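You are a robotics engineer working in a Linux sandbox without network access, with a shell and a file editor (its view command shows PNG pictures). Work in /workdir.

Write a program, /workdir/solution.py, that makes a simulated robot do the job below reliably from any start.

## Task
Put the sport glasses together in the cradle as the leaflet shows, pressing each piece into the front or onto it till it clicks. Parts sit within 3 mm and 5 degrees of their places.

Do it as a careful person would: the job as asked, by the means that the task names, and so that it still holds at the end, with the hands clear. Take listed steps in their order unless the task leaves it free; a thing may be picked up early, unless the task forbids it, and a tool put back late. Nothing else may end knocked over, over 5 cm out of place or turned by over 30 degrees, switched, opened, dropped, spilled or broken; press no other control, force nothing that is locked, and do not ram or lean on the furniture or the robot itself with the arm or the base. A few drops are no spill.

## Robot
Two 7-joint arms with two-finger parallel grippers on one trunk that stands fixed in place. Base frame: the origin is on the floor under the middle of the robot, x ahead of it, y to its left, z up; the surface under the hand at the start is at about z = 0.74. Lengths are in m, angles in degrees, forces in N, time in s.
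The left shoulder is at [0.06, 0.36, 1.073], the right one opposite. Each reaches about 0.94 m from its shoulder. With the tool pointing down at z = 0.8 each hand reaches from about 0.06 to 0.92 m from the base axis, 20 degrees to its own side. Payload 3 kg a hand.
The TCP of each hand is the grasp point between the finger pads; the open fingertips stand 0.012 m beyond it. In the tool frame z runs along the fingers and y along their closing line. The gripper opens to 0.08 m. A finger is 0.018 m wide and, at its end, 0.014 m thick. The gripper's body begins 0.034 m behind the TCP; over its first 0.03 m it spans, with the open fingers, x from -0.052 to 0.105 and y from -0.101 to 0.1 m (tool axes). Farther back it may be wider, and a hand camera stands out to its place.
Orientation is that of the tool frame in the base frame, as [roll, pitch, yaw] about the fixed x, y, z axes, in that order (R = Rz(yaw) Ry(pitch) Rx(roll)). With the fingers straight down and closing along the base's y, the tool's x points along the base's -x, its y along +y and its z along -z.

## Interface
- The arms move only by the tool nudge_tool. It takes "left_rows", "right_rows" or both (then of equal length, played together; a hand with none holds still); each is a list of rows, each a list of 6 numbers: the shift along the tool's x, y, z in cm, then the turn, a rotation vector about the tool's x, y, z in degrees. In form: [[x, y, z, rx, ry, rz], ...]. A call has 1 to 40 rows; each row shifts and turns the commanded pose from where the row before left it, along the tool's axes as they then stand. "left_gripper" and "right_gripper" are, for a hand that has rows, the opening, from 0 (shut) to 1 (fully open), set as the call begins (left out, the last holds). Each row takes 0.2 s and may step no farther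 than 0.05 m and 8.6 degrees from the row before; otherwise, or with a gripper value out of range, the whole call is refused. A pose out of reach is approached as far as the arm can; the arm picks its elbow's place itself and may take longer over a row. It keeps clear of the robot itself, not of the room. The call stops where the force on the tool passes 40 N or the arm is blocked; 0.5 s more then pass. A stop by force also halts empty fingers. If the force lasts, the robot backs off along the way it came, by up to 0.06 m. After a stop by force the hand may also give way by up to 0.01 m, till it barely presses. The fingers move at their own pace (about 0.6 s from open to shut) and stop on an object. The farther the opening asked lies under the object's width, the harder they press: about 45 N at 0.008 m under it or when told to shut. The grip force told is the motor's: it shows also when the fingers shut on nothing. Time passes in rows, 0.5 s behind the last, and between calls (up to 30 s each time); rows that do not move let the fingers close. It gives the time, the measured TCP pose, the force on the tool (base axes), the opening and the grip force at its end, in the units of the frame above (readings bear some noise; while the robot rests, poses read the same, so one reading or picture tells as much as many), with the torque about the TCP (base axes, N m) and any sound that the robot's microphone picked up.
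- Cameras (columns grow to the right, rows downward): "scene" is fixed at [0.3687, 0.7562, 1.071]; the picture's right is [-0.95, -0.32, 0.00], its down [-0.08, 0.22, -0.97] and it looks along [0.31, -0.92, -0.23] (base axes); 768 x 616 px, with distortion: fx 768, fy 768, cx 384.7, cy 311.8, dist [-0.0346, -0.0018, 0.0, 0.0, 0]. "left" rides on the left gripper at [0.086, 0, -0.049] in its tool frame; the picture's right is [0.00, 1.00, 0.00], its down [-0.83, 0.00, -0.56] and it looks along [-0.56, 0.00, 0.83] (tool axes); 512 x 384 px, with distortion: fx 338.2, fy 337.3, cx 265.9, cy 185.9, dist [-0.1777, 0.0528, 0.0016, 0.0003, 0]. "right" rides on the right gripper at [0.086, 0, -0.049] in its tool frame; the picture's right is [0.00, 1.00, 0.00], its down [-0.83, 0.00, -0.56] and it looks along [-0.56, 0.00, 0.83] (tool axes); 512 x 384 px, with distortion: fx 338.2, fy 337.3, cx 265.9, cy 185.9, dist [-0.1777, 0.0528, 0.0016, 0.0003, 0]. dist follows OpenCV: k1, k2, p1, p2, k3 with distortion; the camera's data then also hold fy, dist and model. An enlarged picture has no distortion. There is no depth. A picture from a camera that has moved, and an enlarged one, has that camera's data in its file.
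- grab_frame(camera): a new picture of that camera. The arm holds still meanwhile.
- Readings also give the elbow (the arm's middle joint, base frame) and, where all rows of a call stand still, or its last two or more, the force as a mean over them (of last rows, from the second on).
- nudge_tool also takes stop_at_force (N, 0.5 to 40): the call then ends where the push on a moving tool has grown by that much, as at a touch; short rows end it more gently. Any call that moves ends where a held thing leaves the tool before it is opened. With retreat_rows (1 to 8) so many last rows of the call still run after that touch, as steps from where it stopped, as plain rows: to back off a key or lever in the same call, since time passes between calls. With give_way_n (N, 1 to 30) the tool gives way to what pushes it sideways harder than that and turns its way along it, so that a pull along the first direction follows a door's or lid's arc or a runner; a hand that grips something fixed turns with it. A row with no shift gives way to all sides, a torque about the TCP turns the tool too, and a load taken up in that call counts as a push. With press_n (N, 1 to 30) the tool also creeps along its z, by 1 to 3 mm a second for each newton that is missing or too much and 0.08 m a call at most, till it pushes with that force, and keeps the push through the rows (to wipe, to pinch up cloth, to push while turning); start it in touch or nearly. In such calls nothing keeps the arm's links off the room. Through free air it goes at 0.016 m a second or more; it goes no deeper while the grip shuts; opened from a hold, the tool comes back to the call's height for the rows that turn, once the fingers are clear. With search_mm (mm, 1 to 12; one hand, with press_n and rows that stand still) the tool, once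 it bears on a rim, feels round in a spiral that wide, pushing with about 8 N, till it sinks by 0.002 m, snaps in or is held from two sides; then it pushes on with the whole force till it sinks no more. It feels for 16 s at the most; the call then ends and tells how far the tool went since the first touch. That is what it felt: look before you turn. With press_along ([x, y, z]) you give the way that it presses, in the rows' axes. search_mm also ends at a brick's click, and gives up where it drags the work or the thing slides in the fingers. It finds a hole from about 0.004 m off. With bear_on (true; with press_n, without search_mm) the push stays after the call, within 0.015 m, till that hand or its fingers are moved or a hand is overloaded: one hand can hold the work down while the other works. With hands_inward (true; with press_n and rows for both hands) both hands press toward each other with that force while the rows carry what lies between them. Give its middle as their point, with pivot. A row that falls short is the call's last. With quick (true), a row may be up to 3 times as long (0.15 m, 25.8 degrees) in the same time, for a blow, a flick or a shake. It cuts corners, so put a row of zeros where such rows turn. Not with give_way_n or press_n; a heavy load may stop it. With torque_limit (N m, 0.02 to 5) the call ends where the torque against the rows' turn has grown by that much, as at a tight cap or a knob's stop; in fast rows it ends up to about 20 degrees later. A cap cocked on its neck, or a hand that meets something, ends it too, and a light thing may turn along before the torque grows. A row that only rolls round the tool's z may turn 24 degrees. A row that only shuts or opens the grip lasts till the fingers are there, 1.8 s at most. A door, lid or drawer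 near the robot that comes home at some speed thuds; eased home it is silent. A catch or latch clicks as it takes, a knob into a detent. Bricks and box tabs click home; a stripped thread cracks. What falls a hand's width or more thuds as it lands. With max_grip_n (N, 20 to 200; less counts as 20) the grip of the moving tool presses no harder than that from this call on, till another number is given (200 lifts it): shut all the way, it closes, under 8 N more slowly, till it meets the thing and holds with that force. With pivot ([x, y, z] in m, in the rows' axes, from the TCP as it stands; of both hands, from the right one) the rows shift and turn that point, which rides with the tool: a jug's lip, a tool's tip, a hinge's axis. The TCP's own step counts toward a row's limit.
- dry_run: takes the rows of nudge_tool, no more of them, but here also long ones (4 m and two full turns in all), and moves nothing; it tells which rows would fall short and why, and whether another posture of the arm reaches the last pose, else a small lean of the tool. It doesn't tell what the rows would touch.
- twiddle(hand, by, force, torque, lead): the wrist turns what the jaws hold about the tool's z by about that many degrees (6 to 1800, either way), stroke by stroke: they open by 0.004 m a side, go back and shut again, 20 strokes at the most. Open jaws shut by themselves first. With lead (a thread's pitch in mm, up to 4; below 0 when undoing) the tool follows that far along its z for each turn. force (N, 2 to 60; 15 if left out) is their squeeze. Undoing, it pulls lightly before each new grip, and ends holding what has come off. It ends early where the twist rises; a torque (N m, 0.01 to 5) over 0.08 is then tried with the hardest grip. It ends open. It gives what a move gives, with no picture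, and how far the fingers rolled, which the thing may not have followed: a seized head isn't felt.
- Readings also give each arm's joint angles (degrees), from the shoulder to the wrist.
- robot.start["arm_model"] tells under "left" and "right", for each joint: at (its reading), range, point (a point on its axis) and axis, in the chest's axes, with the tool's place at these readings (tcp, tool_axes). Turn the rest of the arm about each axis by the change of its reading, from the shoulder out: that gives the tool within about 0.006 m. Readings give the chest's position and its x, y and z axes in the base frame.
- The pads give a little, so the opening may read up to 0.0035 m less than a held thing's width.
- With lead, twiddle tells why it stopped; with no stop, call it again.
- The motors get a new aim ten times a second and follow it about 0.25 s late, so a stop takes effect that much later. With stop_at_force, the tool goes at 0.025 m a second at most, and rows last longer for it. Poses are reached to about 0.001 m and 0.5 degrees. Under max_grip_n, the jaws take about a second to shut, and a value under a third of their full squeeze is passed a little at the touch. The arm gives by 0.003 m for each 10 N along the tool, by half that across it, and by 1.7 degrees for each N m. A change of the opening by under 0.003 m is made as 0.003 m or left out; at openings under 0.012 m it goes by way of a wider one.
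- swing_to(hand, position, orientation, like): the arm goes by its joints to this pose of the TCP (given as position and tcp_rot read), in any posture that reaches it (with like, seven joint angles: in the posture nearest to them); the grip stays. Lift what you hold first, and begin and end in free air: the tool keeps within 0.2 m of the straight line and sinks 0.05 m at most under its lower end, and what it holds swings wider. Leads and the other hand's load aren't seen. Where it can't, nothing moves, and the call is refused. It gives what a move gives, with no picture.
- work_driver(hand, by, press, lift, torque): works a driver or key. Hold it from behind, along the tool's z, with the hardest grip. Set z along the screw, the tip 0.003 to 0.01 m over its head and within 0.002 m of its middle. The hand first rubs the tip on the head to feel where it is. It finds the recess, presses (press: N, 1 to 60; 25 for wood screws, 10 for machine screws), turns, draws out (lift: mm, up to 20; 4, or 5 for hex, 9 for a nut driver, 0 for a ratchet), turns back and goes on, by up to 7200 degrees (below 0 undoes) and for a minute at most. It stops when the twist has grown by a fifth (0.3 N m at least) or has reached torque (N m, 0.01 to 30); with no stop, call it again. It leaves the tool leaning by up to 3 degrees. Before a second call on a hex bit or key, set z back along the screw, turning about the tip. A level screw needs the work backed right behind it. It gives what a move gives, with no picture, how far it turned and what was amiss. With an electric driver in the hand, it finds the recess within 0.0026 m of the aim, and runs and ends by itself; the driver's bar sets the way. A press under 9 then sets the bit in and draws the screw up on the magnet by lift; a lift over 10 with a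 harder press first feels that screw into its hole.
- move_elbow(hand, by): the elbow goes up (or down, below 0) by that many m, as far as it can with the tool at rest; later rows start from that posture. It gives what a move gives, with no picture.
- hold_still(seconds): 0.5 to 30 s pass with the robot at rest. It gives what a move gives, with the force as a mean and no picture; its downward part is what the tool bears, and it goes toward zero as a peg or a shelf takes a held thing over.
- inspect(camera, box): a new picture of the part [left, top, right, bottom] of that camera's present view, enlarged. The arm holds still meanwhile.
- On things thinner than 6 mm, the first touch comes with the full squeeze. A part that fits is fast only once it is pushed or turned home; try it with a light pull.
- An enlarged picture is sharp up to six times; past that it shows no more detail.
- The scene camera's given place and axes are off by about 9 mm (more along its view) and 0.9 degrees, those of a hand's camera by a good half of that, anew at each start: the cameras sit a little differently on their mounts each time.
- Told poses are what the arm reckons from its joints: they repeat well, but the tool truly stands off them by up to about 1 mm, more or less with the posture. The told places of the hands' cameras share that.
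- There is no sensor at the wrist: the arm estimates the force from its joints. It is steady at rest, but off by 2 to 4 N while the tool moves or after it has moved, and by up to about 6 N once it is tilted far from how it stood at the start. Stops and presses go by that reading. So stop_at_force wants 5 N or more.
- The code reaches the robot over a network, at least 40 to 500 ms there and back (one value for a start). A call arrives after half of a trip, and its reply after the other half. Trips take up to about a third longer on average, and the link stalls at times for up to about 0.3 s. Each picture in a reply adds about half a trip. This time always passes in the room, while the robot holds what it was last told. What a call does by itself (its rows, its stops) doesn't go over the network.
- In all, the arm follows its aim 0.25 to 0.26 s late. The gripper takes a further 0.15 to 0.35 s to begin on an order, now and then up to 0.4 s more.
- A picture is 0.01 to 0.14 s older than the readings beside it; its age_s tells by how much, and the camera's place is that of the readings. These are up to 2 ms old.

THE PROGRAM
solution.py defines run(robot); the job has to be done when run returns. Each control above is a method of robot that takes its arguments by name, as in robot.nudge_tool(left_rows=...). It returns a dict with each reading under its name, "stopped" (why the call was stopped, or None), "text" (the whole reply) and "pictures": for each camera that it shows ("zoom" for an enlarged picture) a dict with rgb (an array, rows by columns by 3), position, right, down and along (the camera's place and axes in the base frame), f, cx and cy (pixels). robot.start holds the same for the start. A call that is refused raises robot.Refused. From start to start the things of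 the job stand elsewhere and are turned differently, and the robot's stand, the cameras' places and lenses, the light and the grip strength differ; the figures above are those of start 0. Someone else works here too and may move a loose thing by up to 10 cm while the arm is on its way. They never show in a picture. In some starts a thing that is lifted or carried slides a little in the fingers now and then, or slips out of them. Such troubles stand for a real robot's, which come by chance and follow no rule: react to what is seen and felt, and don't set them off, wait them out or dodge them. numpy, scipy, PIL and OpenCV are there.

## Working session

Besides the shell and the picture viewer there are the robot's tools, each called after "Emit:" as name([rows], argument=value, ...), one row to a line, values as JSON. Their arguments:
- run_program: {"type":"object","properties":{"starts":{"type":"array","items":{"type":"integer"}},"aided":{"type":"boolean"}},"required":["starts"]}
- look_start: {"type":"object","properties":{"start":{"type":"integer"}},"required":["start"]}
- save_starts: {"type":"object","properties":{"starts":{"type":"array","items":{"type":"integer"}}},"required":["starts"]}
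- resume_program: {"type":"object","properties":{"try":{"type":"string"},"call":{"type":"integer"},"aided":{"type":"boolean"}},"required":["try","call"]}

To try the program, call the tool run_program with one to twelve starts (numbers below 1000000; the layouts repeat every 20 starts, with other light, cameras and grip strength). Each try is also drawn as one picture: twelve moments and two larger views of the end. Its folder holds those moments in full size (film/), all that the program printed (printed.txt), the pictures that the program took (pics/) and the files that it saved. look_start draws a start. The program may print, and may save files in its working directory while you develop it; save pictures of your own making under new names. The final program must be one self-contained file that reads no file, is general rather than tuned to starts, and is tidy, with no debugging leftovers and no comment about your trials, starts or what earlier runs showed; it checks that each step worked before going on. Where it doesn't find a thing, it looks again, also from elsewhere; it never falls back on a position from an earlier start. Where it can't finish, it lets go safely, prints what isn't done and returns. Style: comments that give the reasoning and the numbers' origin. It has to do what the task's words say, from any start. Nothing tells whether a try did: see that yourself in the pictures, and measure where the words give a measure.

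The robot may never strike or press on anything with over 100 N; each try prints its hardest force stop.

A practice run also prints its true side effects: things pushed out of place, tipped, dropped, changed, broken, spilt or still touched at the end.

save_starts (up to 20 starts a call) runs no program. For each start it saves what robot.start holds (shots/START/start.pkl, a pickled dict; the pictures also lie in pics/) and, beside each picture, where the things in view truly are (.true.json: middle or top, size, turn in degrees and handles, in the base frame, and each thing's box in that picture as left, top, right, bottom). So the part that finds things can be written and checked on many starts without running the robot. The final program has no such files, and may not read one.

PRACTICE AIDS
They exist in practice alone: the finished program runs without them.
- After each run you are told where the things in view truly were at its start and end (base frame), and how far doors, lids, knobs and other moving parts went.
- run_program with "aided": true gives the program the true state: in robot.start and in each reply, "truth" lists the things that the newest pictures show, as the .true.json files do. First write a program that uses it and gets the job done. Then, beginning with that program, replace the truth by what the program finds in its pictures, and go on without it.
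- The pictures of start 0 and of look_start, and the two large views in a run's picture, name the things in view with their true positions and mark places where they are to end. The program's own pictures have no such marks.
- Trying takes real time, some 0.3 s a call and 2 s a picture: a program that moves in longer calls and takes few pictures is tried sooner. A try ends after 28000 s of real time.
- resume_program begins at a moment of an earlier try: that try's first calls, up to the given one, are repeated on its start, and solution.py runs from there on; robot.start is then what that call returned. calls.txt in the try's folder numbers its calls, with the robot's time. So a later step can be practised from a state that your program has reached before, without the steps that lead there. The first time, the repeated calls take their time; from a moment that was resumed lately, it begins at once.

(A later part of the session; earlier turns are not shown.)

```bash
cd /workdir/dev; cat mods; wc -l *.py; cat build.sh; cat core.py room.py arm.py
```

```text
core room arm kit parts bench plan job
   242 arm.py
    42 base.py
   291 bench.py
    20 bias.py
    31 cal2.py
    49 cal_off.py
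   344 core.py
   263 core_old.py
   104 dbg.py
    13 e1.py
    43 e10.py
    33 e2.py
    43 e3.py
    38 e4.py
    33 e5.py
    46 e6.py
    40 e7.py
    22 e8.py
    32 e9.py
    22 g1.py
    18 g2.py
    17 g3.py
    25 g4.py
    15 g5.py
    16 g6.py
    20 g7.py
    11 g8.py
    16 handpic.py
    17 holdtest.py
    17 holetest.py
    16 ins.py
   273 job.py
    92 kit.py
    10 mont.py
    80 off.py
   135 parts.py
   165 plan.py
    35 randplan.py
    23 rect0.py
    17 replay.py
    16 reshare.py
    46 room.py
    16 settle.py
     9 show.py
    49 simplan.py
    11 slides.py
    35 smoke.py
     4 sub.py
    13 t.py
     7 t_off.py
    10 tb.py
    16 widths.py
  3001 total
#!/bin/bash
# build.sh extra... : modules + dbg + extras -> solution.py
cd /workdir; (for m in $(cat dev/mods) dbg "$@"; do cat dev/$m.py; done) > solution.py; python3 -m py_compile solution.py
import copy
import heapq
import itertools
import math
from collections import namedtuple

import cv2
import numpy as np
from scipy.linalg import block_diag
from scipy.spatial.transform import Rotation


# ---------------------------------------------------------------- geometry
# Lengths are in mm and angles in degrees; a pose is a 4 x 4 matrix.

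def shift(x=0.0, y=0.0, z=0.0):
    T = np.eye(4)
    T[:3, 3] = x, y, z
    return T


def turn(x=0.0, y=0.0, z=0.0):
    """The turn by a rotation vector."""
    T = np.eye(4)
    T[:3, :3] = cv2.Rodrigues(np.radians([float(x), float(y), float(z)]))[0]
    return T


def pose_of(position, axes):
    T = shift(*position)
    T[:3, :3] = axes[:3, :3]
    return T


def small(six):
    """A pose from three shifts and three turns."""
    return pose_of(six[:3], turn(*six[3:6]))


def inv(T):
    return pose_of(-T[:3, :3].T @ T[:3, 3], T[:3, :3].T)


def apply(T, points):
    return np.asarray(points, float) @ T[:3, :3].T + T[:3, 3]


def rotvec(T):
    return Rotation.from_matrix(T[:3, :3]).as_rotvec(degrees=True)


def gap(A, B):
    """How far two poses are apart: (mm, degrees)."""
    D = inv(A) @ B
    return np.linalg.norm(D[:3, 3]), np.linalg.norm(rotvec(D))


def raised(T, height):
    return shift(z=height) @ T


def unit(vectors):
    return vectors / (np.linalg.norm(vectors, axis=-1, keepdims=True) + 1e-12)


def heading(direction):
    return np.degrees(np.arctan2(direction[1], direction[0]))


AROUND = np.array([(0, 0, 0)] + [turn(z=yaw)[:3, 0] for yaw in range(0, 360, 60)])     # a point and six round it


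def rectangle(x0, x1, y0, y1, z):
    return np.array([[x0, y0, z], [x1, y0, z], [x1, y1, z], [x0, y1, z]], float)


def block(x0, x1, y0, y1, z0, z1):
    return np.vstack([rectangle(x0, x1, y0, y1, z0), rectangle(x0, x1, y0, y1, z1)])


def rounded_block(size, radius):
    """Corners of a block round its middle, with the edges along z rounded."""
    a, b, c = np.array(size) / 2
    arc = np.radians(np.linspace(0, 90, 7))
    quarter = np.c_[a - radius + radius * np.cos(arc), b - radius + radius * np.sin(arc), c + 0 * arc]
    return np.vstack([quarter * signs for signs in itertools.product((1, -1), repeat=3)])


# ---------------------------------------------------------------- pictures

class View:
    """A picture, with the pose of the tool that took it and the camera's mount on that tool."""

    def __init__(self, picture, tool, mount, white=1.0):
        self.rgb = (picture["rgb"] / white).astype(np.float32)
        self.tool = tool
        self.pose = tool @ mount
        self.focus = np.array([picture["f"], picture.get("fy", picture["f"])], float)
        self.centre = np.array([picture["cx"], picture["cy"]], float)
        self.dist = picture.get("dist")
        self.hidden = np.zeros(self.rgb.shape[:2], np.uint8)
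        self.maps = {}

    def project(self, points, pose=None):
        p = apply(inv(self.pose if pose is None else pose), points)
        xy = p[..., :2] / np.maximum(p[..., 2:], 1.0)
        if self.dist is not None:
            k1, k2, p1, p2, k3 = self.dist
            x, y = xy[..., 0], xy[..., 1]
            r2 = x * x + y * y
            radial = 1 + r2 * (k1 + r2 * (k2 + r2 * k3))
            xy = np.stack([x * radial + 2 * p1 * x * y + p2 * (r2 + 2 * x * x),
                           y * radial + p1 * (r2 + 2 * y * y) + 2 * p2 * x * y], -1)
        return xy * self.focus + self.centre

    def rays(self, pixels):
        """The directions in which pixels of an enlarged picture look."""
        xy = (np.asarray(pixels) - self.centre) / self.focus
        return unit(np.insert(xy, 2, 1, axis=-1)) @ self.pose[:3, :3].T

    def on_level(self, pixels, z):
        """Where they meet a level."""
        rays = self.rays(pixels)
        return self.pose[:3, 3] + rays * (z - self.pose[2, 3]) / np.minimum(rays[..., 2:], -0.01)

    def scale(self, point):
        """Pixels to the mm at a point."""
        return self.focus[0] / apply(inv(self.pose), point)[2]

    def map(self, feature):
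        if feature not in self.maps:
            self.maps[feature] = feature(cv2.GaussianBlur(self.rgb, (0, 0), 0.8)).astype(np.float32)
        return self.maps[feature]

    def hide(self, corners, margin=4):
        """Rule out what lies behind a convex body, such as a finger."""
        hull = cv2.convexHull(np.clip(self.project(corners), -2e4, 2e4).astype(np.int32))
        cv2.fillConvexPoly(self.hidden, hull, 1)
        cv2.polylines(self.hidden, [hull], True, 1, 2 * int(margin) + 1)

    def shows(self, pixels):
        return sample(self.hidden, pixels, outside=1) == 0


def sample(image, pixels, outside=0):
    flat = np.clip(pixels, -2e4, 2e4).astype(np.float32).reshape(len(pixels), -1, 2)
    values = cv2.remap(image, flat, None, cv2.INTER_LINEAR, borderValue=outside)
    return values.reshape(pixels.shape[:-1] + image.shape[2:])


def silhouette(view, T, corners):
    """The loop of a convex body's corners that forms its outline in a view."""
    pixels = view.project(apply(T, corners)).astype(np.float32)
    return corners[cv2.convexHull(pixels, returnPoints=False).ravel()]


def find_edges(view, T, loop, feature, reach, least):
    """Look across a closed loop of the model, up to `reach` pixels either way, for where the
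    feature falls outward most steeply. Gives the loop's points, their outward normals in the
    picture, the pixels found and whether the fall there is at least `least`."""
    ends = np.vstack([loop, loop[:1]])
    pixels = view.project(apply(T, ends))
    steps = np.diff(pixels, axis=0)
    length = np.linalg.norm(steps, axis=1) + 1e-9
    start = np.r_[0, np.cumsum(length)]
    at = np.linspace(0, start[-1], int(np.clip(start[-1] / 4, 8, 500)), endpoint=False) + 1e-6
    side = np.searchsorted(start, at) - 1
    points = ends[side] + (ends[side + 1] - ends[side]) * ((at - start[side]) / length[side])[:, None]
    along = steps[side] / length[side, None]
    clockwise = np.sign(np.sum(pixels[:-1, 0] * pixels[1:, 1] - pixels[1:, 0] * pixels[:-1, 1]))
    normals = clockwise * np.c_[along[:, 1], -along[:, 0]]
    middle = view.project(apply(T, points))

    offsets = np.arange(-np.ceil(reach) - 5, np.ceil(reach) + 5.1, 0.5)
    line = middle[:, None] + normals[:, None] * offsets[:, None]
    profile = np.mean([sample(view.map(feature), line + along[:, None] * k) for k in (-1.5, 0, 1.5)], 0)
    shown = view.shows(line)
    fall = np.where(shown[:, :-6] & shown[:, 6:], profile[:, :-6] - profile[:, 6:], 0)
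    # Smooth shading falls beside the spot too, and an edge doesn't.
    fall = fall[:, 6:-6] - np.minimum(fall[:, :-12], fall[:, 12:]).clip(0)
    offsets = offsets[9:-9]
    best = 1 + np.argmax((fall * (1 - 0.4 * (offsets / offsets[-1]) ** 2))[:, 1:-1], axis=1)
    rows = np.arange(len(best))
    before, peak, after = fall[rows, best - 1], fall[rows, best], fall[rows, best + 1]
    fine = np.clip(0.5 * (after - before) / np.maximum(2 * peak - before - after, 1e-6), -1, 1)
    found = middle + normals * (offsets[best] + 0.5 * fine)[:, None]
    keep = shown[:, len(offsets) // 2 + 3:len(offsets) // 2 + 16].all(1)
    return points[keep], normals[keep], found[keep], peak[keep] >= least


class Outline:
    """The outline of a model made of convex solids, each given by its corners. The feature is
    higher inside it than outside, by at least `least`."""

    def __init__(self, solids, feature, least, weight=1.0, only=None):
        self.solids, self.feature, self.least, self.weight, self.only = solids, feature, least, weight, only

    def mask(self, view, T):
        mask = np.zeros_like(view.hidden)
        for solid in self.solids:
            pixels = np.clip(view.project(apply(T, silhouette(view, T, solid))), -2e4, 2e4)
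            cv2.fillConvexPoly(mask, np.round(pixels * 16).astype(np.int32), 1, shift=4)
        return mask

    def edges(self, view, T, reach):
        found = [find_edges(view, T, silhouette(view, T, solid), self.feature, reach, self.least)
                 for solid in self.solids]
        points, normals, pixels, strong = (np.concatenate(column) for column in zip(*found))
        keep = self.only(points) if self.only else np.ones(len(points), bool)
        if len(self.solids) > 1 and len(points):
            keep &= sample(self.mask(view, T), view.project(apply(T, points)) + 2.5 * normals) == 0
        return points[keep], normals[keep], pixels[keep], strong[keep]


def fit(views, outlines, T, spread, reach, pivot=None, slack=1.0, mount=None, mount_spread=()):
    """Move a model till its outlines lie on the edges in the views. `spread` tells how far off
    the pose may be along and about the pivot's axes, `reach` how many mm to look for the edges at
    first. With `mount`, the camera's mount is fitted as well; else all views but the last may
    shift by `slack`, the arm's stated error. The last unknown is how much blur swells the outline.
    Gives the pose, the share of the outline that lies on an edge, and the mount."""
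    scale = max(view.scale(T[:3, 3]) for view in views)
    fine = max(1.5, 0.3 * scale)        # what the pictures and the models are good for, in pixels
    spreads = np.r_[spread, np.full(3 * len(views) - 3, slack) if mount is None else mount_spread, fine]
    x = np.zeros(len(spreads))
    pivot = shift(*T[:3, 3]) if pivot is None else pivot
    rest = inv(pivot) @ T

    def unpack(x):
        own, others = np.split(x * spreads, (6, -1))[:2]
        if mount is None:
            cameras = [shift(*by) @ view.pose for view, by in zip(views, np.r_[others, 0, 0, 0].reshape(-1, 3))]
        else:
            cameras = [view.tool @ mount @ small(others) for view in views]
        return pivot @ small(own) @ rest, cameras

    def as_seen(x):
        """Where the model has to be for each view, if the view keeps its told pose."""
        pose, cameras = unpack(x)
        return {view: view.pose @ inv(camera) @ pose for view, camera in zip(views, cameras)}

    def misses(x):
        poses = as_seen(x)
        return np.concatenate([np.sum((view.project(apply(poses[view], points)) - pixels) * normals, axis=1)
                               for view, _, points, normals, pixels, _ in seen]) + fine * np.tanh(x[-1])

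    for radius in [*np.geomspace(max(reach * scale, 2 * fine), 2 * fine, 5), 2 * fine]:
        seen = [(view, outline.weight, *outline.edges(view, pose, radius))
                for view, pose in as_seen(x).items() for outline in outlines]
        weights = np.concatenate([s[1] * s[5] for s in seen])
        if np.count_nonzero(weights) < 10:
            return T, 0.0, mount
        # A few samples at the end of a long thing tell as much as the many along its sides.
        normals = np.concatenate([s[3] for s in seen])
        rare = np.sum(normals @ np.linalg.inv(normals.T @ normals + np.eye(2)) * normals, axis=1)
        worth = (1 + rare / rare.mean()) / 2
        for width in np.maximum(radius / np.array([2, 4, 6]), fine):
            miss = misses(x)
            slope = np.column_stack([(misses(x + 1e-3 * e) - miss) * 1e3 for e in np.eye(len(x))])
            # Cauchy weights drop stray edges; neighbouring samples err alike, so each counts less than one.
            w = weights * worth / (1 + (miss / width) ** 2) ** 2 * 0.5 / width ** 2
            x = x - np.linalg.solve(slope.T @ (slope * w[:, None]) + np.eye(len(x)), slope.T @ (w * miss) + x)
            x[-1] = np.clip(x[-1], -1.5, 1.5)
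    met = (1.5 - np.abs(misses(x)) / fine).clip(0, 1) * (weights > 0)
    pose, cameras = unpack(x)
    return pose, np.average(met, weights=worth), inv(views[-1].tool) @ cameras[-1]


# Features: all but the last two are ratios, so they bear shadows and any exposure.

def coolness(c):
    """Low on wood, yellow and red; about zero on grey, black and white; high on blue."""
    return (c[..., 2] - c[..., 0]) / (c.sum(-1) + 20)


def warmth(c):
    return -coolness(c)


def redness(c):
    """Levelled off, so that faces that mirror the wood still count as red."""
    return np.tanh(8 * (c[..., 0] - 1.6 * c[..., 1] + 0.6 * c[..., 2]) / (c.sum(-1) + 20))


def yellowness(c):
    return (np.minimum(c[..., 0], c[..., 1]) - c[..., 2]) / (c.sum(-1) + 20)


def brightness(c):
    return np.sqrt(c.mean(-1) / 255)


def darkness(c):
    return -np.log(c.max(-1) + 25)


def whiteness(c):
    return 0.1 * np.log(c.mean(-1) + 10) - np.abs(coolness(c))


def blobs(view, colour, smooth):
    """The patches of a colour that are over `smooth` pixels thick, as contours."""
    mask = (view.map(colour.test) > 0) & (view.hidden == 0)
    kernel = cv2.getStructuringElement(cv2.MORPH_ELLIPSE, (int(smooth) | 1,) * 2)
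    mask = cv2.morphologyEx(cv2.medianBlur(mask.astype(np.uint8), 3), cv2.MORPH_OPEN, kernel)
    return [c[:, 0].astype(np.float32) for c in cv2.findContours(mask, cv2.RETR_EXTERNAL, cv2.CHAIN_APPROX_NONE)[0]]


def is_white(c):
    return (np.abs(coolness(c)) < 0.05) & (c.min(-1) > 0.5 * np.median(c.min(-1)))


def is_black(c):
    return (np.abs(coolness(c) - 0.03) < 0.07) & (c.max(-1) < 0.6 * np.median(c.max(-1)))


Colour = namedtuple("Colour", "test feature least")
WHITE = Colour(is_white, whiteness, 0.012)
BLACK = Colour(is_black, darkness, 0.1)
YELLOW = Colour(lambda c: yellowness(c) > 0.18, yellowness, 0.03)
RED = Colour(lambda c: redness(c) > 0.83, redness, 0.15)
BLUE = Colour(lambda c: coolness(c) > 0.21, coolness, 0.04)


def guesses(views, patches, corners, attitudes, count):
    """The poses, among some attitudes, in which a body best fills its patches of colour. Each
    tangent of a patch spans a plane with the camera, and the body touches all these planes."""
    around = np.radians(np.arange(0, 360, 15))
    outward = np.c_[np.cos(around), np.sin(around)]
    planes, levels, shifts = [], [], []
    for view, patch in zip(views, patches):
        touch = patch[np.argmax(patch @ outward.T, axis=0)]
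        normals = unit(np.cross(view.rays(touch), view.rays(touch + outward[:, ::-1] * (1, -1))))
< truncated lines 391-393 >
...      levels += list(normals * trust @ view.pose[:3, 3])
        shifts.append(outward * trust)
    levels = levels - np.array([(plane @ attitudes @ corners.T).max(1) for plane in planes]).T
    places = levels @ np.linalg.pinv(planes).T
    miss, free = levels - places @ np.transpose(planes), block_diag(*shifts)     # a mere shift of a view doesn't count
    cost = np.sqrt(np.abs(miss - miss @ free @ np.linalg.pinv(free)) + 0.1).mean(1)
    for _ in range(count):
        best = np.argmin(cost)
        yield pose_of(places[best], attitudes[best])
        cost[np.abs(np.sum(attitudes * attitudes[best], axis=1)).min(1) > np.cos(np.radians(15))] = np.inf


# ---------------------------------------------------------------- keeping clear
# Things and hands are stacks of boxes. A box is the matrix that maps the cube -1..1 onto it.

def box(x0, x1, y0, y1, z0, z1):
    half = np.abs([x1 - x0, y1 - y0, z1 - z0]) / 2
    return shift((x0 + x1) / 2, (y0 + y1) / 2, (z0 + z1) / 2) @ np.diag([*half, 1.0])


def mirrored(boxes, axis=0):
    flip = np.eye(4)
    flip[axis, axis] = -1
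    return [*boxes, *(flip @ np.array(boxes))]


def clearance(mine, others, shifts=np.zeros((1, 3)), enough=10.0):
    """The least gap between two stacks of boxes, for each of some shifts of the first.
    Two boxes are apart if they are so along a normal of a face or of two edges."""
    A, B = np.asarray(mine), np.asarray(others)
    normals = unit(B[:, :3, :3].swapaxes(1, 2))
    rough = (np.abs(np.einsum("bki,abi->abk", normals, A[:, None, :3, 3] - B[None, :, :3, 3]))
             - np.abs(normals[None] @ A[:, None, :3, :3]).sum(-1) - np.linalg.norm(B[:, :3, :3], axis=1))
    a, b = np.nonzero(rough.max(-1) < enough + np.linalg.norm(shifts, axis=1).max())
    if not len(a):
        return np.full(len(shifts), enough)
    A, B, theirs = A[a], B[b], normals[b]
    own = unit(A[:, :3, :3].swapaxes(1, 2))
    crossed = np.cross(own[:, :, None], theirs[:, None]).reshape(-1, 9, 3) + 1e-6 * theirs[:, :1]
    normals = np.concatenate([own, theirs, unit(crossed)], axis=1)
    extent = np.abs(normals @ A[:, :3, :3]).sum(-1) + np.abs(normals @ B[:, :3, :3]).sum(-1)
    apart = np.abs(normals @ ((A[:, :3, 3] - B[:, :3, 3])[:, :, None] + shifts.T)) - extent[:, :, None]
    return np.minimum(apart.max(1).min(0), enough)


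# The hand in tool axes, as measured by touch and in pictures, with 2 to 3 mm of air added: its body in three
# steps, the box behind it, the camera in two steps, the camera's rod, the flange and its handle.
HAND = [box(-23, 23, -105, 105, -50, -32), box(-29, 29, -105, 105, -70, -45), box(-35, 35, -105, 105, -103, -65),
        box(-55.5, -20, -24, 24, -90, -44), box(69, 101, -18, 18, -85, -47.5), box(90, 111, -18, 18, -88, -56),
        box(20, 80, -10, 10, -112, -60), box(-47, 47, -47, 47, -170, -100), box(-42, 42, -105, 105, -145, -100)]


def fingers(opening):
    inner = opening / 2
    return mirrored([box(-FINGER, FINGER, inner, inner + 15.5, -6, TIP),
                     box(-12, 12, inner + 7, inner + 29, -36, -6)], axis=1)


# ---------------------------------------------------------------- the arms

class Trouble(Exception):
    """A step did not work."""


class Lost(Exception):
    """The job can't be finished."""


TIP = 12.2          # the fingertips beyond the TCP
FINGER = 9.0        # half a finger's width
SLANT = 52.0        # the most that the hand may lean: at 53 degrees its body meets a level top
UPRIGHT = pose_of((0, 0, 0), np.array([[0, -1, 0], [-1, 0, 0], [0, 0, -1.0]]))


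def attitude(yaw=0.0, tilt=0.0, lean=0.0):
    """The tool's axes. With all zero the fingers point down and close along x, and the camera is
    on the robot's side. Tilt turns about the closing line, raising the camera."""
    return turn(z=yaw) @ UPRIGHT @ turn(x=lean) @ turn(y=tilt)


def angles_of(T):
    """Yaw, tilt and lean of a tool pose."""
    spin, lean, tilt = Rotation.from_matrix((UPRIGHT.T @ T)[:3, :3]).as_euler("ZXY", degrees=True)
    return np.array([-spin, tilt, lean])


def slant(T):
    return np.degrees(np.arccos(np.clip(-T[2, 2], -1, 1)))


class Arm:
    """One arm with its camera. Its poses are in the kit's frame, as this arm has measured it."""

    def __init__(self, robot, side, readings):
        self.robot, self.side, self.readings = robot, side, readings
        self.sign = 1 if side == "left" else -1
        # Until the board is found: the stated table height, straight ahead of the robot.
        self.kit = shift(600, 0, 749) @ turn(z=-90)
        self.aim = self.pose()
        self.rests = 1
        self.clicks = 0
        self.opening = self.width()
        told = robot.start["pictures"][side]
        axes = Rotation.from_matrix(np.column_stack([told["right"], told["down"], told["along"]])).as_matrix()
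        self.mount = inv(self.kit @ self.aim) @ pose_of(np.asarray(told["position"]) * 1000, axes)
        self.lens = dict(told)
        self.white = 1.0
        chest = np.array(readings["chest position"])
        self.base = 1000 * (chest + robot.start["arm_model"][side]["point"][0])

    # -- readings

    def pose(self):
        axes = Rotation.from_euler("xyz", self.readings[self.side + "_tcp_rot"], degrees=True).as_matrix()
        return inv(self.kit) @ pose_of(np.array(self.readings[self.side + "_position"]) * 1000, axes)

    def width(self):
        return self.readings[self.side + "_width"] * 1000

    def force(self):
        return self.kit[:3, :3].T @ self.readings[self.side + "_wrist_force"]

    def rebase(self, kit):
        """Take `kit`, given in the present frame, as the new frame."""
        self.kit = self.kit @ kit
        self.aim = inv(kit) @ self.aim

    # -- reach

    def shoulder(self):
        return apply(inv(self.kit), self.base)

    def facing(self, point):
        """The yaw at which the camera is on the shoulder's side of a point."""
        return heading(np.asarray(point)[:2] - self.shoulder()[:2]) - 90

    def twist(self, T):
        """About how far the last joint is from the middle of its range (-209 to 119 degrees)."""
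        return (angles_of(T)[0] - self.facing(T[:3, 3]) + 45 * self.sign + 180) % 360 - 180

    def wrist(self, T):
        """The posture with the elbow up: the pose of the last link, how far the wrist joint is from the
        shoulder, and by how many degrees the tool misses the directions in which the wrist flips (along
        the forearm, or bent back from it). From the arm's model: the wrist joint lies 207 mm behind the
        TCP and 88 mm beside it; the upper arm is 327 mm long, the forearm 393, its axis 12 degrees steeper."""
        shoulder, along = self.shoulder(), T[:3, 2]
        link = T[:3, 3] - 207 * along
        forearm = (link - shoulder) * (1, 1, 0)
        for _ in range(3):
            beside = unit(along * (forearm @ along) - forearm)
            x, y, z = link + 88 * beside - shoulder
            level = math.hypot(x, y)
            stretch = math.hypot(level, z)
            dip = math.acos(min((393 ** 2 + stretch ** 2 - 327 ** 2) / (786 * stretch), 1)) - math.atan2(z, level) + 0.21
            forearm = np.array([x, y, -level * math.tan(dip)]) * math.cos(dip) / level
        aside = (along[1] * x - along[0] * y) / level
        bent = -along[2] * math.cos(dip) - (along[0] * x + along[1] * y) / level * math.sin(dip)
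        margin = math.hypot(aside, bent) if bent > 0 else abs(aside) + 0.4 * bent
        return pose_of(link, np.column_stack([beside, np.cross(along, beside), along])), stretch, math.degrees(margin)

    def strain(self, T):
        """A rough cost of a pose, infinite if it is clearly out of reach."""
        _, stretch, margin = self.wrist(T)
        twist = self.twist(T)
        if not 260 < stretch < 717 or abs(twist) > 150 or margin < 12:
            return np.inf
        return ((max(stretch - 650, 0) / 40) ** 2 + (twist / 150) ** 4 + ((twist - 45 * self.sign) / 200) ** 2
                + (slant(T) / 70) ** 2 + (slant(T) / 60) ** 6 + (20 / margin) ** 4)

    def boxes(self, T, opening, load=()):
        return [*(T @ np.array([*fingers(opening), *HAND, *load])), self.wrist(T)[0] @ box(-55, 135, -70, 70, -60, 55)]

    def reaches(self, *goals, alone=False):
        """Whether the arm can go through some poses; if `alone`, once the other has made room."""
        poses = [T for A, B in zip((self.aim,) + goals, goals) for T in self.line(A, B, 400, 45)]
        try:
            reply = self.robot.dry_run(**{self.side + "_rows": self.rows(self.aim, poses)})
        except self.robot.Refused:
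            return False
        return all(alone and "other arm" in why for key, why in reply.items() if "fall short" in key)

    def wound_up(self, limit=125):
        """Whether the wrist has flipped, or the shoulder's joints have crept round toward their ends at 164."""
        joints = self.readings[self.side + "_joint angles"]
        return joints[5] < -5 or abs(joints[4]) > 150 or max(abs(joints[0]), abs(joints[2])) > limit

    def swing(self, goal):
        """Go by the joints to a pose, in about the posture of the start."""
        T = self.kit @ goal
        try:
            self.readings.update(self.robot.swing_to(
                hand=self.side, position=(T[:3, 3] / 1000).tolist(), like=[0, 0, 0, 125, 0, 55, 0],
                orientation=Rotation.from_matrix(T[:3, :3]).as_euler("xyz", degrees=True).tolist()))
            self.aim, self.rests = self.pose(), 0
        except self.robot.Refused as reason:
            print("The %s arm keeps its posture: %s" % (self.side, reason))

    def line(self, A, B, step=45.0, angle=8.0):
        """Poses from A to B, turning the way round that the last joint allows."""
        ends = [np.r_[T[:3, 3], self.twist(T) + self.facing(T[:3, 3]) - 45 * self.sign, angles_of(T)[1:]]
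                for T in (A, B)]
        change = ends[1] - ends[0]
        turned = np.linalg.norm(change[3:]) + 0.3 * min(abs(change[3]), abs(change[4]))
        count = int(max(np.linalg.norm(change[:3]) / step, turned / angle)) + 1
        return [pose_of(q[:3], attitude(*q[3:])) for q in np.linspace(*ends, count + 1)[1:]]

    @staticmethod
    def rows(start, poses):
        steps = [inv(A) @ B for A, B in zip([start] + poses, poses)]
        return [[float(v) for v in np.r_[D[:3, 3] / 10, rotvec(D)]] for D in steps]

    # -- moves

    def play(self, poses, opening=None, **options):
        """Go through the poses, and keep track of the pose that the robot then aims at."""
        if opening is not None:
            self.opening = opening
            options[self.side + "_gripper"] = float(opening / 80)
        for first in range(0, len(poses), 40):
            batch = poses[first:first + 40]
            reply = self.robot.nudge_tool(**{self.side + "_rows": self.rows(self.aim, batch)}, **options)
            self.readings.update(reply)
            self.clicks += any(sound in str(reply.get("heard")) for sound in ("snap", "click"))
            if reply["stopped"]:
                self.aim, self.rests = self.pose(), 0
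                break
            self.aim = batch[-1]
        return reply

    def move(self, *goals, opening=None, step=45.0):
        """Go through free air by straight lines. Two still rows let the tool settle before it is read."""
        poses = [T for A, B in zip((self.aim,) + goals, goals) for T in self.line(A, B, step)]
        reply = self.play(poses + poses[-1:] * 2, opening)
        if reply["stopped"]:
            raise Trouble("the %s arm was stopped: %s" % (self.side, reply["stopped"]))
        # The aim itself can't be read: it is the mean of where the tool comes to rest about it.
        self.rests += 1
        miss = inv(self.aim) @ self.pose()
        self.aim = self.aim @ small(np.r_[miss[:3, 3], rotvec(miss)] / min(self.rests, 5))

    def creep(self, goal, stops, point=(0, 0, TIP)):
        """Go by stops toward a goal. Friction leaves the tool some 0.5 mm off its aim, so make up at
        each for how far a point of the tool has missed the last. Gives the aim that meets the goal."""
        fix = np.eye(4)
        for T in stops:
            self.move(fix @ T, step=max(gap(self.aim, T)[0] / 3, 1))
            now = self.pose()
            righted = pose_of((0, 0, 0), T @ inv(now)) if T is stops[0] else np.eye(4)
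            fix = shift(*apply(T, point) - apply(righted @ now, point)) @ righted @ self.aim @ inv(T)
        return fix @ goal

    def touch(self, goal, force=5.0, step=0.8):
        """Go slowly toward a goal till the push has grown by a force. Gives what is left of the way."""
        start = self.aim
        way = unit(goal[:3, 3] - start[:3, 3])
        if self.play(self.line(start, goal, step), stop_at_force=float(force))["stopped"]:
            # The robot now aims at the point of the line to which the tool has come.
            self.aim = shift(*way * (way @ (self.pose()[:3, 3] - start[:3, 3]))) @ start
        return way @ (goal[:3, 3] - self.aim[:3, 3])

    def jaws(self, opening, **options):
        """Open or shut, and wait till the fingers stand. A stop by force halts them, so it needs a new order."""
        if self.play([self.aim] * 4, opening, **options)["stopped"]:
            self.play([self.aim] * 4, opening, **options)
        for _ in range(4):
            before = self.width()
            self.play([self.aim])
            if abs(self.width() - before) < 0.3:
                break

    # -- pictures

    def viewpoint(self, point, distance, yaw=0.0, tilt=0.0):
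        """The tool's pose that has a point in the middle of the picture."""
        axes = attitude(yaw, tilt)
        return pose_of(np.asarray(point) - apply(axes @ self.mount, (0, 0, distance)), axes)

    def picture(self, points=None, margin=4.0):
        """A whole picture, or one enlarged round the points."""
        tool = self.pose()
        if points is None:
            picture = self.robot.grab_frame(camera=self.side)["pictures"][self.side]
        else:
            whole = View(self.lens, tool, self.mount)
            size = np.array(whole.rgb.shape[1::-1])
            pixels = whole.project(points)
            low, high = pixels.min(0), pixels.max(0)
            span = high - low + 2 * margin * whole.scale(np.mean(points, axis=0))
            half = size * np.clip(np.max(span / size), 1 / 6, 0.98) / 2     # sharp up to six times
            middle = np.clip((low + high) / 2, half, size - half)
            box = [int(round(v)) for v in np.r_[middle - half, middle + half]]
            picture = self.robot.inspect(camera=self.side, box=box)["pictures"]["zoom"]
        view = View(picture, tool, self.mount, self.white)
        for side in (1, -1):
            inner = self.width() / 2
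            view.hide(apply(tool, block(-FINGER, FINGER, inner, inner + 15, -7, TIP) * (1, side, 1)))
            view.hide(apply(tool, block(-11, 11, inner + 8, inner + 28, -36, -5) * (1, side, 1)))
        return view
```

```bash
cd /workdir/dev; cat kit.py parts.py
```

```text
# ---------------------------------------------------------------- finding the kit

BOARD = (-265, 265, -195, 145)
TABLE, SLAB = -9.0, 14.0
CRADLE = [Outline([rectangle(-94.7, 94.7, -44.7, 44.7, 12)], coolness, 0.03, weight=0.1),
          Outline([rectangle(-85, 85, -35, 39, SLAB)], brightness, 0.05)]
GREY_ON_WOOD = [((-95, 95, -45, 45), 0, 6), ((-95, 95, -45, 45), 25, -3)]
WOOD_ON_BLUE = [(BOARD, 20, 1), (BOARD, 0, -2), (BOARD, -20, 1)]


def from_above(view, x, y, z):
    """The view redrawn on the level z over the grid x by y, and where it shows anything."""
    grid = np.stack([*np.meshgrid(x, y), np.full((len(y), len(x)), float(z))], -1)
    pixels = view.project(grid)
    return sample(view.rgb, pixels), view.shows(pixels)


def spot_cradle(view, sketch):
    """Match a colour sketch to a view. It is a sum of rectangles, each with a rim and a coolness."""
    cell = 3.0
    grid = np.arange(-600, 600, cell)
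    rgb, shown = from_above(view, grid, grid, 6)
    seen = np.clip(coolness(rgb), -0.15, 0.05)
    seen = np.where(shown, seen - seen[shown].mean(), 0).astype(np.float32)
    near = np.arange(-360, 360.1, cell)
    best = (-np.inf, None)
    for yaw in np.arange(-30, 30.1, 1.5):
        x, y = np.moveaxis(np.stack(np.meshgrid(near, near), -1) @ turn(z=yaw)[:2, :2], -1, 0)
        drawn = sum(cool * ((x > x0 - rim) & (x < x1 + rim) & (y > y0 - rim) & (y < y1 + rim))
                    for (x0, x1, y0, y1), rim, cool in sketch)
        _, score, _, at = cv2.minMaxLoc(cv2.matchTemplate(seen, drawn.astype(np.float32), cv2.TM_CCORR))
        if score > best[0]:
            best = score, shift(grid[at[0]] + 360, grid[at[1]] + 360) @ turn(z=yaw)
    return fit([view], CRADLE[:1], best[1], (10, 10, 0.01, 0.01, 0.01, 3), 12)[:2]


def locate_kit(arm):
    """Find the board from high up, trying several places."""
    for x, y in ((-80, -170), (-200, -120), (60, -120), (-80, -260), (-80, -30)):
        arm.move(pose_of((x, y, 320), attitude()), opening=80)
        kit, share = spot_cradle(arm.picture(), GREY_ON_WOOD + WOOD_ON_BLUE)
        if share > 0.6:
            return kit
    raise Trouble("the cradle was not found")


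def calibrate(arm):
    """Look at the cradle from several sides: only the true mount of the camera makes the views agree.
    They tell little of its height, so that is felt."""
    ahead = arm.facing((0, 0))
    views = []
    for yaw, tilt, distance in ((0, -20, 230), (45, -8, 230), (10, 12, 220), (-45, -8, 230), (-90, 0, 230),
                                (-65, -20, 260), (25, -20, 260)):
        arm.move(arm.viewpoint((0, 0, SLAB), distance, ahead + arm.sign * yaw, tilt), opening=80)
        views.append(arm.picture(block(-95, 95, -45, 45, 0, SLAB), 12))
        if len(views) >= 5:
            kit, share, mount = fit(views, CRADLE[:1], np.eye(4), (15, 15, 8, 0.1, 0.1, 2), 16,
                                    mount=arm.mount, mount_spread=(8, 8, 8, 1, 1, 1))
            if share > 0.6:
                break
    else:
        raise Trouble("the %s camera could not be calibrated" % arm.side)
    kit, _, mount = fit(views, CRADLE, kit, (3, 3, 3, 0.1, 0.1, 1), 2, mount=mount, mount_spread=(3, 3, 3, 1, 1, 1))

    on_slab = kit @ pose_of((-40 * arm.sign, 0, SLAB + TIP), attitude())
    arm.move(raised(on_slab, 60), opening=0)
    for _ in range(3):
        arm.move(raised(on_slab, 8), step=20)
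        arm.touch(raised(on_slab, -9))
        rise = arm.pose()[2, 3] - on_slab[2, 3]
        if abs(rise) < 4:
            break
    else:
        raise Trouble("the cradle was not felt where it was seen")
    kit, _, arm.mount = fit(views, CRADLE, raised(kit, rise), (1, 1, 0, 0.1, 0.1, 1), 2,
                            mount=raised(mount, -rise), mount_spread=(1, 1, 1, 1, 1, 1))
    # Last, make it agree with the fingers: their pads stand out black against the slab, 16.7 by 15.5 mm.
    arm.move(raised(on_slab, 10))
    pads = block(FINGER, FINGER, -8.35, 8.35, -5.6, 9.9)
    view = arm.picture(apply(arm.pose(), pads))
    view.hidden[:] = 0
    outline = Outline([pads], darkness, 0.1, only=lambda p: p[:, 2] > -4)
    tool, share, _ = fit([view], [outline], view.tool, (1, 1, 0, 0, 0, 0), 2.5)
    if share > 0.5:
        arm.mount = inv(tool) @ view.pose
    arm.move(raised(on_slab, 180), opening=80)
    slab = apply(kit, [rectangle(-x, x, 0, 22, SLAB) for x in range(5, 60, 5)])
    white = np.median([sample(view.rgb, view.project(slab, view.tool @ arm.mount)) for view in views], (0, 1, 2))
    arm.white = white / white.mean()
    arm.rebase(kit)


# ---------------------------------------------------------------- the parts

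def prism(loop, z0, z1):
    return np.vstack([np.c_[loop, np.full(len(loop), float(z))] for z in (z0, z1)])


def grown(loop, by):
    along = np.roll(loop, -1, 0) - loop
    along /= np.linalg.norm(along, axis=1)[:, None]
    along += np.roll(along, 1, 0)
    return loop + by * along[:, ::-1] * (1, -1) / np.linalg.norm(along, axis=1)[:, None]


LENS = np.array([
    (21.3, -16.2), (22.5, -13.8), (24, -8.6), (25.6, 3.5), (26, 9.4), (25.8, 13.9), (25.2, 17), (24.3, 17.9),
    (21.8, 19.1), (16, 20.05), (6, 20.5), (-4, 20.55), (-13, 20.25), (-18, 19.9), (-23, 19), (-25.2, 17.8),
    (-25.95, 15.2), (-25.7, 10), (-24.8, 4), (-23, -4.4), (-21.4, -9.5), (-19.6, -13.6), (-17.9, -15.9),
    (-15.6, -17.75), (-12.8, -19), (-8.8, -19.9), (-2.5, -20.5), (4.5, -20.55), (11, -20.2), (15.8, -19.3),
    (19.3, -18)])
HALF_FRONT = [block(-1, 70, 19, 27.45, 0, 4.45), block(60, 70, -16.8, 20, 0, 4.45),
              prism(grown(LENS, 4.05) + (37.2, -2.9), 0, 4.45),
              rounded_block((8.9, 44.2, 12.5), 1.8) + (70.55, 5.3, 6.25), block(26, 42, 22.3, 24.3, 4, 10.2)]


def free_edges(p):
    """Which points of the front's outline no fitted piece can hide or mimic."""
    return (p[:, 1] > 22) | (p[:, 1] < -16) | (abs(p[:, 0]) > 71) | (p[:, 1] < 2) & (abs(p[:, 0]) < 30)


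def section(x, y, z, thick, wide, bevel=0.8):
    return np.vstack([rectangle(-thick / 2, thick / 2, bevel - wide / 2, wide / 2 - bevel, 0),
                      rectangle(bevel - thick / 2, thick / 2 - bevel, -wide / 2, wide / 2, 0)]) + (x, y, z)


SHAFT = [section(0, 0, 8, 3.9, 11.1), section(1.35, 0, 58.6, 3.6, 10), section(-2.45, -2, 89.8, 3.6, 8.5),
         section(-6.9, -6, 108.5, 3.6, 7)]
STUB = np.vstack([section(-6.9, -6, 108, 3.5, 5.6, 0), section(-6.9, -6, 129.4, 3.5, 5.6, 0),
                  section(-6.9, -6, 130.2, 1.9, 4, 0)])
TEMPLE = [block(-1.95, 1.95, -4, 4, 0.3, 8.5), *map(np.vstack, zip(SHAFT, SHAFT[1:])), STUB]
SHIELD = [block(-1.45, 1.45, -6, 6, 0.3, 8.6),
          prism([(9, 8.2), (-12, 8.2), (-12, 19.3), (-9.7, 24), (-2.5, 37.1), (1.5, 40.1), (5, 41.2), (8, 40.7),
                 (9, 38.5)], -1.45, 1.45)[:, [2, 0, 1]]]


class Piece:
    """A piece of the kit.
    solids   convex bodies that give its outline, each by its corners
    bulk     boxes round it, 1 mm wider; by default one box round all
    holds    boxes whose faces along the given axis the jaws may take, each with a cost;
             from 2 on they serve only to fetch the piece
    mate, seat, travel   what it goes into, its pose there and the length of the way in
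    let_go   how far above the seat the hand must get it; below 0, it has room to slide in the jaws
    hole     the size of the hole in its foot, if it looks the same either way up"""

    def __init__(self, name, colour, solids, bulk=None, holds=(), pose=None, side=1, mate=None, seat=(0, 0, 0),
                 travel=6.0, let_go=-2.0, hole=None, wobble=0.0, squeeze=200, only=None, post=None):
        mirror = np.diag([side, 1, 1, 1.0])
        self.name, self.colour, self.mate, self.hole, self.post = name, colour, mate, hole, post
        self.travel, self.let_go, self.wobble, self.squeeze = travel, let_go, wobble, squeeze
        self.solids = [apply(mirror, solid) for solid in solids]
        self.outlines = [Outline(self.solids, colour.feature, colour.least, only=only)]
        self.corners = np.vstack(self.solids)
        low, high = self.corners.min(0), self.corners.max(0)
        self.middle, self.size = (low + high) / 2, high - low
        self.bulk = mirror @ np.array(bulk) if bulk else np.array([box(*np.c_[low, high].ravel())])
        self.holds = [(axis, mirror @ faces, cost) for axis, faces, cost in holds]
        self.seat = shift(*apply(mirror, seat))
        self.foot = np.array([0, 0, low[2]])
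        self.lies = pose            # where it was last seen or put
        self.sure = pose is not None
        self.fast = False           # clicked in
        self.failed = []            # tool poses at which a grip has come to nothing

    def pose(self):
        return self.home() if self.fast else self.lies

    def home(self):
        return self.mate.pose() @ self.seat


def the_kit():
    """The cradle, and the pieces in the leaflet's order. Sizes and the places of the board's fixed
    stands were measured in calibrated pictures; the pads and ear grips may lie anywhere."""
    pins = [box(u - r, u + r, v - r, v + r, SLAB, 20) for u, v, r in ((13, 34.3, 4), (79, 8, 4), (60, -25, 4), (0, -17, 7))]
    cradle = Piece("cradle", WHITE, [block(-95, 95, -45, 45, 0, SLAB)], pose=np.eye(4),
                   bulk=[box(-96, 96, -46, 46, 0, 12), box(-86, 86, -36, 40, 0, SLAB), *mirrored(pins)])
    cradle.outlines = CRADLE
    front = Piece("front", RED, [solid * (side, 1, 1) for solid in HALF_FRONT for side in (1, -1)],
                  bulk=mirrored([box(0, 70, -28.5, 28.5, 0, 4.45), box(65.1, 76, -17.8, 28.4, 0, 12.5),
                                 box(25, 43, 21.3, 25.3, 0, 10.5), box(8.5, 13.5, -7.5, -2.5, 0, 10.6)]),
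                  holds=[(0, faces, 0) for faces in mirrored([box(66.1, 75, -2, 12, 5, 12)])],
                  pose=shift(-172.3, 99.8, 12), mate=cradle, seat=(0, 3, SLAB), let_go=-0.7, only=free_edges)
    sides = (-1, 1)
    lenses = [Piece("lens", BLUE, [prism(LENS, -1, 1)], holds=[(1, box(-6, 8, -20.5, 20.5, -1, 1), 0)],
                    pose=shift(-185 + 42.5 * side, -16.3, 15), side=side, mate=front, seat=(37.2, -2.9, 2.6),
                    travel=11.5, let_go=11.5, squeeze=20) for side in sides]
    nose_pads = [Piece("nose pad", WHITE, [rounded_block((7.2, 15, 10.9), 3.1)],
                       holds=[(0, box(-3.6, 3.6, -4.4, 4.4, -5.3, 5.3), 0), (1, box(0, 0, -7.5, 7.5, -5.3, 5.3), 0.3),
                              (2, box(-3.3, 3.3, -6, 6, -5.5, 5.5), 0)],
                       side=side, mate=front, seat=(11, -4.95, 9.95), hole=(3.2, 3.2)) for side in sides]
    brow_pads = [Piece("brow pad", BLACK, [rounded_block((43.8, 7.85, 10.8), 2.4)],
                       holds=[(0, box(-22, 22, -1, 1, -5.3, 5.3), 0.3), (1, box(-8, 8, -4, 4, -5.3, 5.3), 0),
                              (2, box(-10, 10, -3.8, 3.8, -5.5, 5.5), 0),
                              *((axis, end, 2) for axis in (1, 2) for end in mirrored([box(12, 21, -4, 4, -5.5, 5.5)]))],
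                       side=side, mate=front, seat=(34, 23.3, 9.95), hole=(16, 2.2)) for side in sides]
    shields = [Piece("side shield", BLACK, SHIELD, bulk=[box(-2.5, 2.5, -13, 10, 0, 41.2)],
                     holds=[(0, box(-1.45, 1.45, -6, 8, 22, 36), 0), (1, box(-1.4, 1.4, -12, 9, 9, 19), 1.5)],
                     pose=shift(185 + 42.5 * side, 15.5, 2.2), side=side, mate=front, seat=(70.5, -5.9, 4.5),
                     travel=8, wobble=1, only=lambda p: p[:, 2] > 8.1) for side in sides]
    temples = [Piece("temple", RED, TEMPLE,
                     bulk=[box(-3, 4.2, -6.5, 6.5, 0, 60), box(-5.3, 4.2, -7.3, 6, 60, 90),
                           box(-9.7, 0.4, -10.5, 3.3, 90, 108), box(-9.7, -4.1, -9.8, -2.2, 108, 130.2)],
                     holds=[(axis, box(-8.65, -5.15, -8.8, -3.2, 114, 125), 0.5 * axis) for axis in (0, 1)],
                     pose=shift(185 + 42.5 * side, 95.5, 2.3), side=side, mate=front, seat=(70.5, 16.6, 4.5),
                     travel=8, wobble=3, only=lambda p: p[:, 2] > 20) for side in sides]
    ear_grips = [Piece("ear grip", YELLOW, [rounded_block((8.4, 11.8, 29.8), 3.2)],
                       holds=[(0, box(-4.2, 4.2, -2.7, 2.7, -9, 9), 0), (1, box(-0.8, 0.8, -6, 6, -9, 9), 0),
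                              (2, box(-3.5, 3.5, -5, 5, -15, 15), 0.5)],
                       side=side, mate=front, seat=(63.6, 10.6, 127.5), travel=22, hole=(3.6, 5.8), post=temple)
                 for side, temple in zip(sides, temples)]
    return cradle, [front, *lenses, *nose_pads, *brow_pads, *shields, *temples, *ear_grips]


def stand(u, v, wide, deep, high):
    return [box(x - wide / 2 - 1, x + wide / 2 + 1, v - deep / 2 - 1, v + deep / 2 + 1, 0, high) for x in u]


GROUND = [box(-400, 900, -330, 600, -60, TABLE), box(*BOARD, -20, 0)]
# The stands of the front, lenses, shields, temples and ear grips; the jobs next door on the left and right.
FIXTURES = [*stand((-240.5, -104.5), 100, 10, 76, 12), *stand((-227.5, -142.5), -16, 26, 26, 13.5),
            *stand((142.5, 227.5), 15.5, 21, 37, 10), *stand((142.5, 227.5), 95.5, 25, 33, 20),
            *stand((142.5, 227.5), -57, 6, 8, 14), box(-900, -335, -60, 400, TABLE, 110),
            box(320, 900, 270, 500, TABLE, 260)]
```

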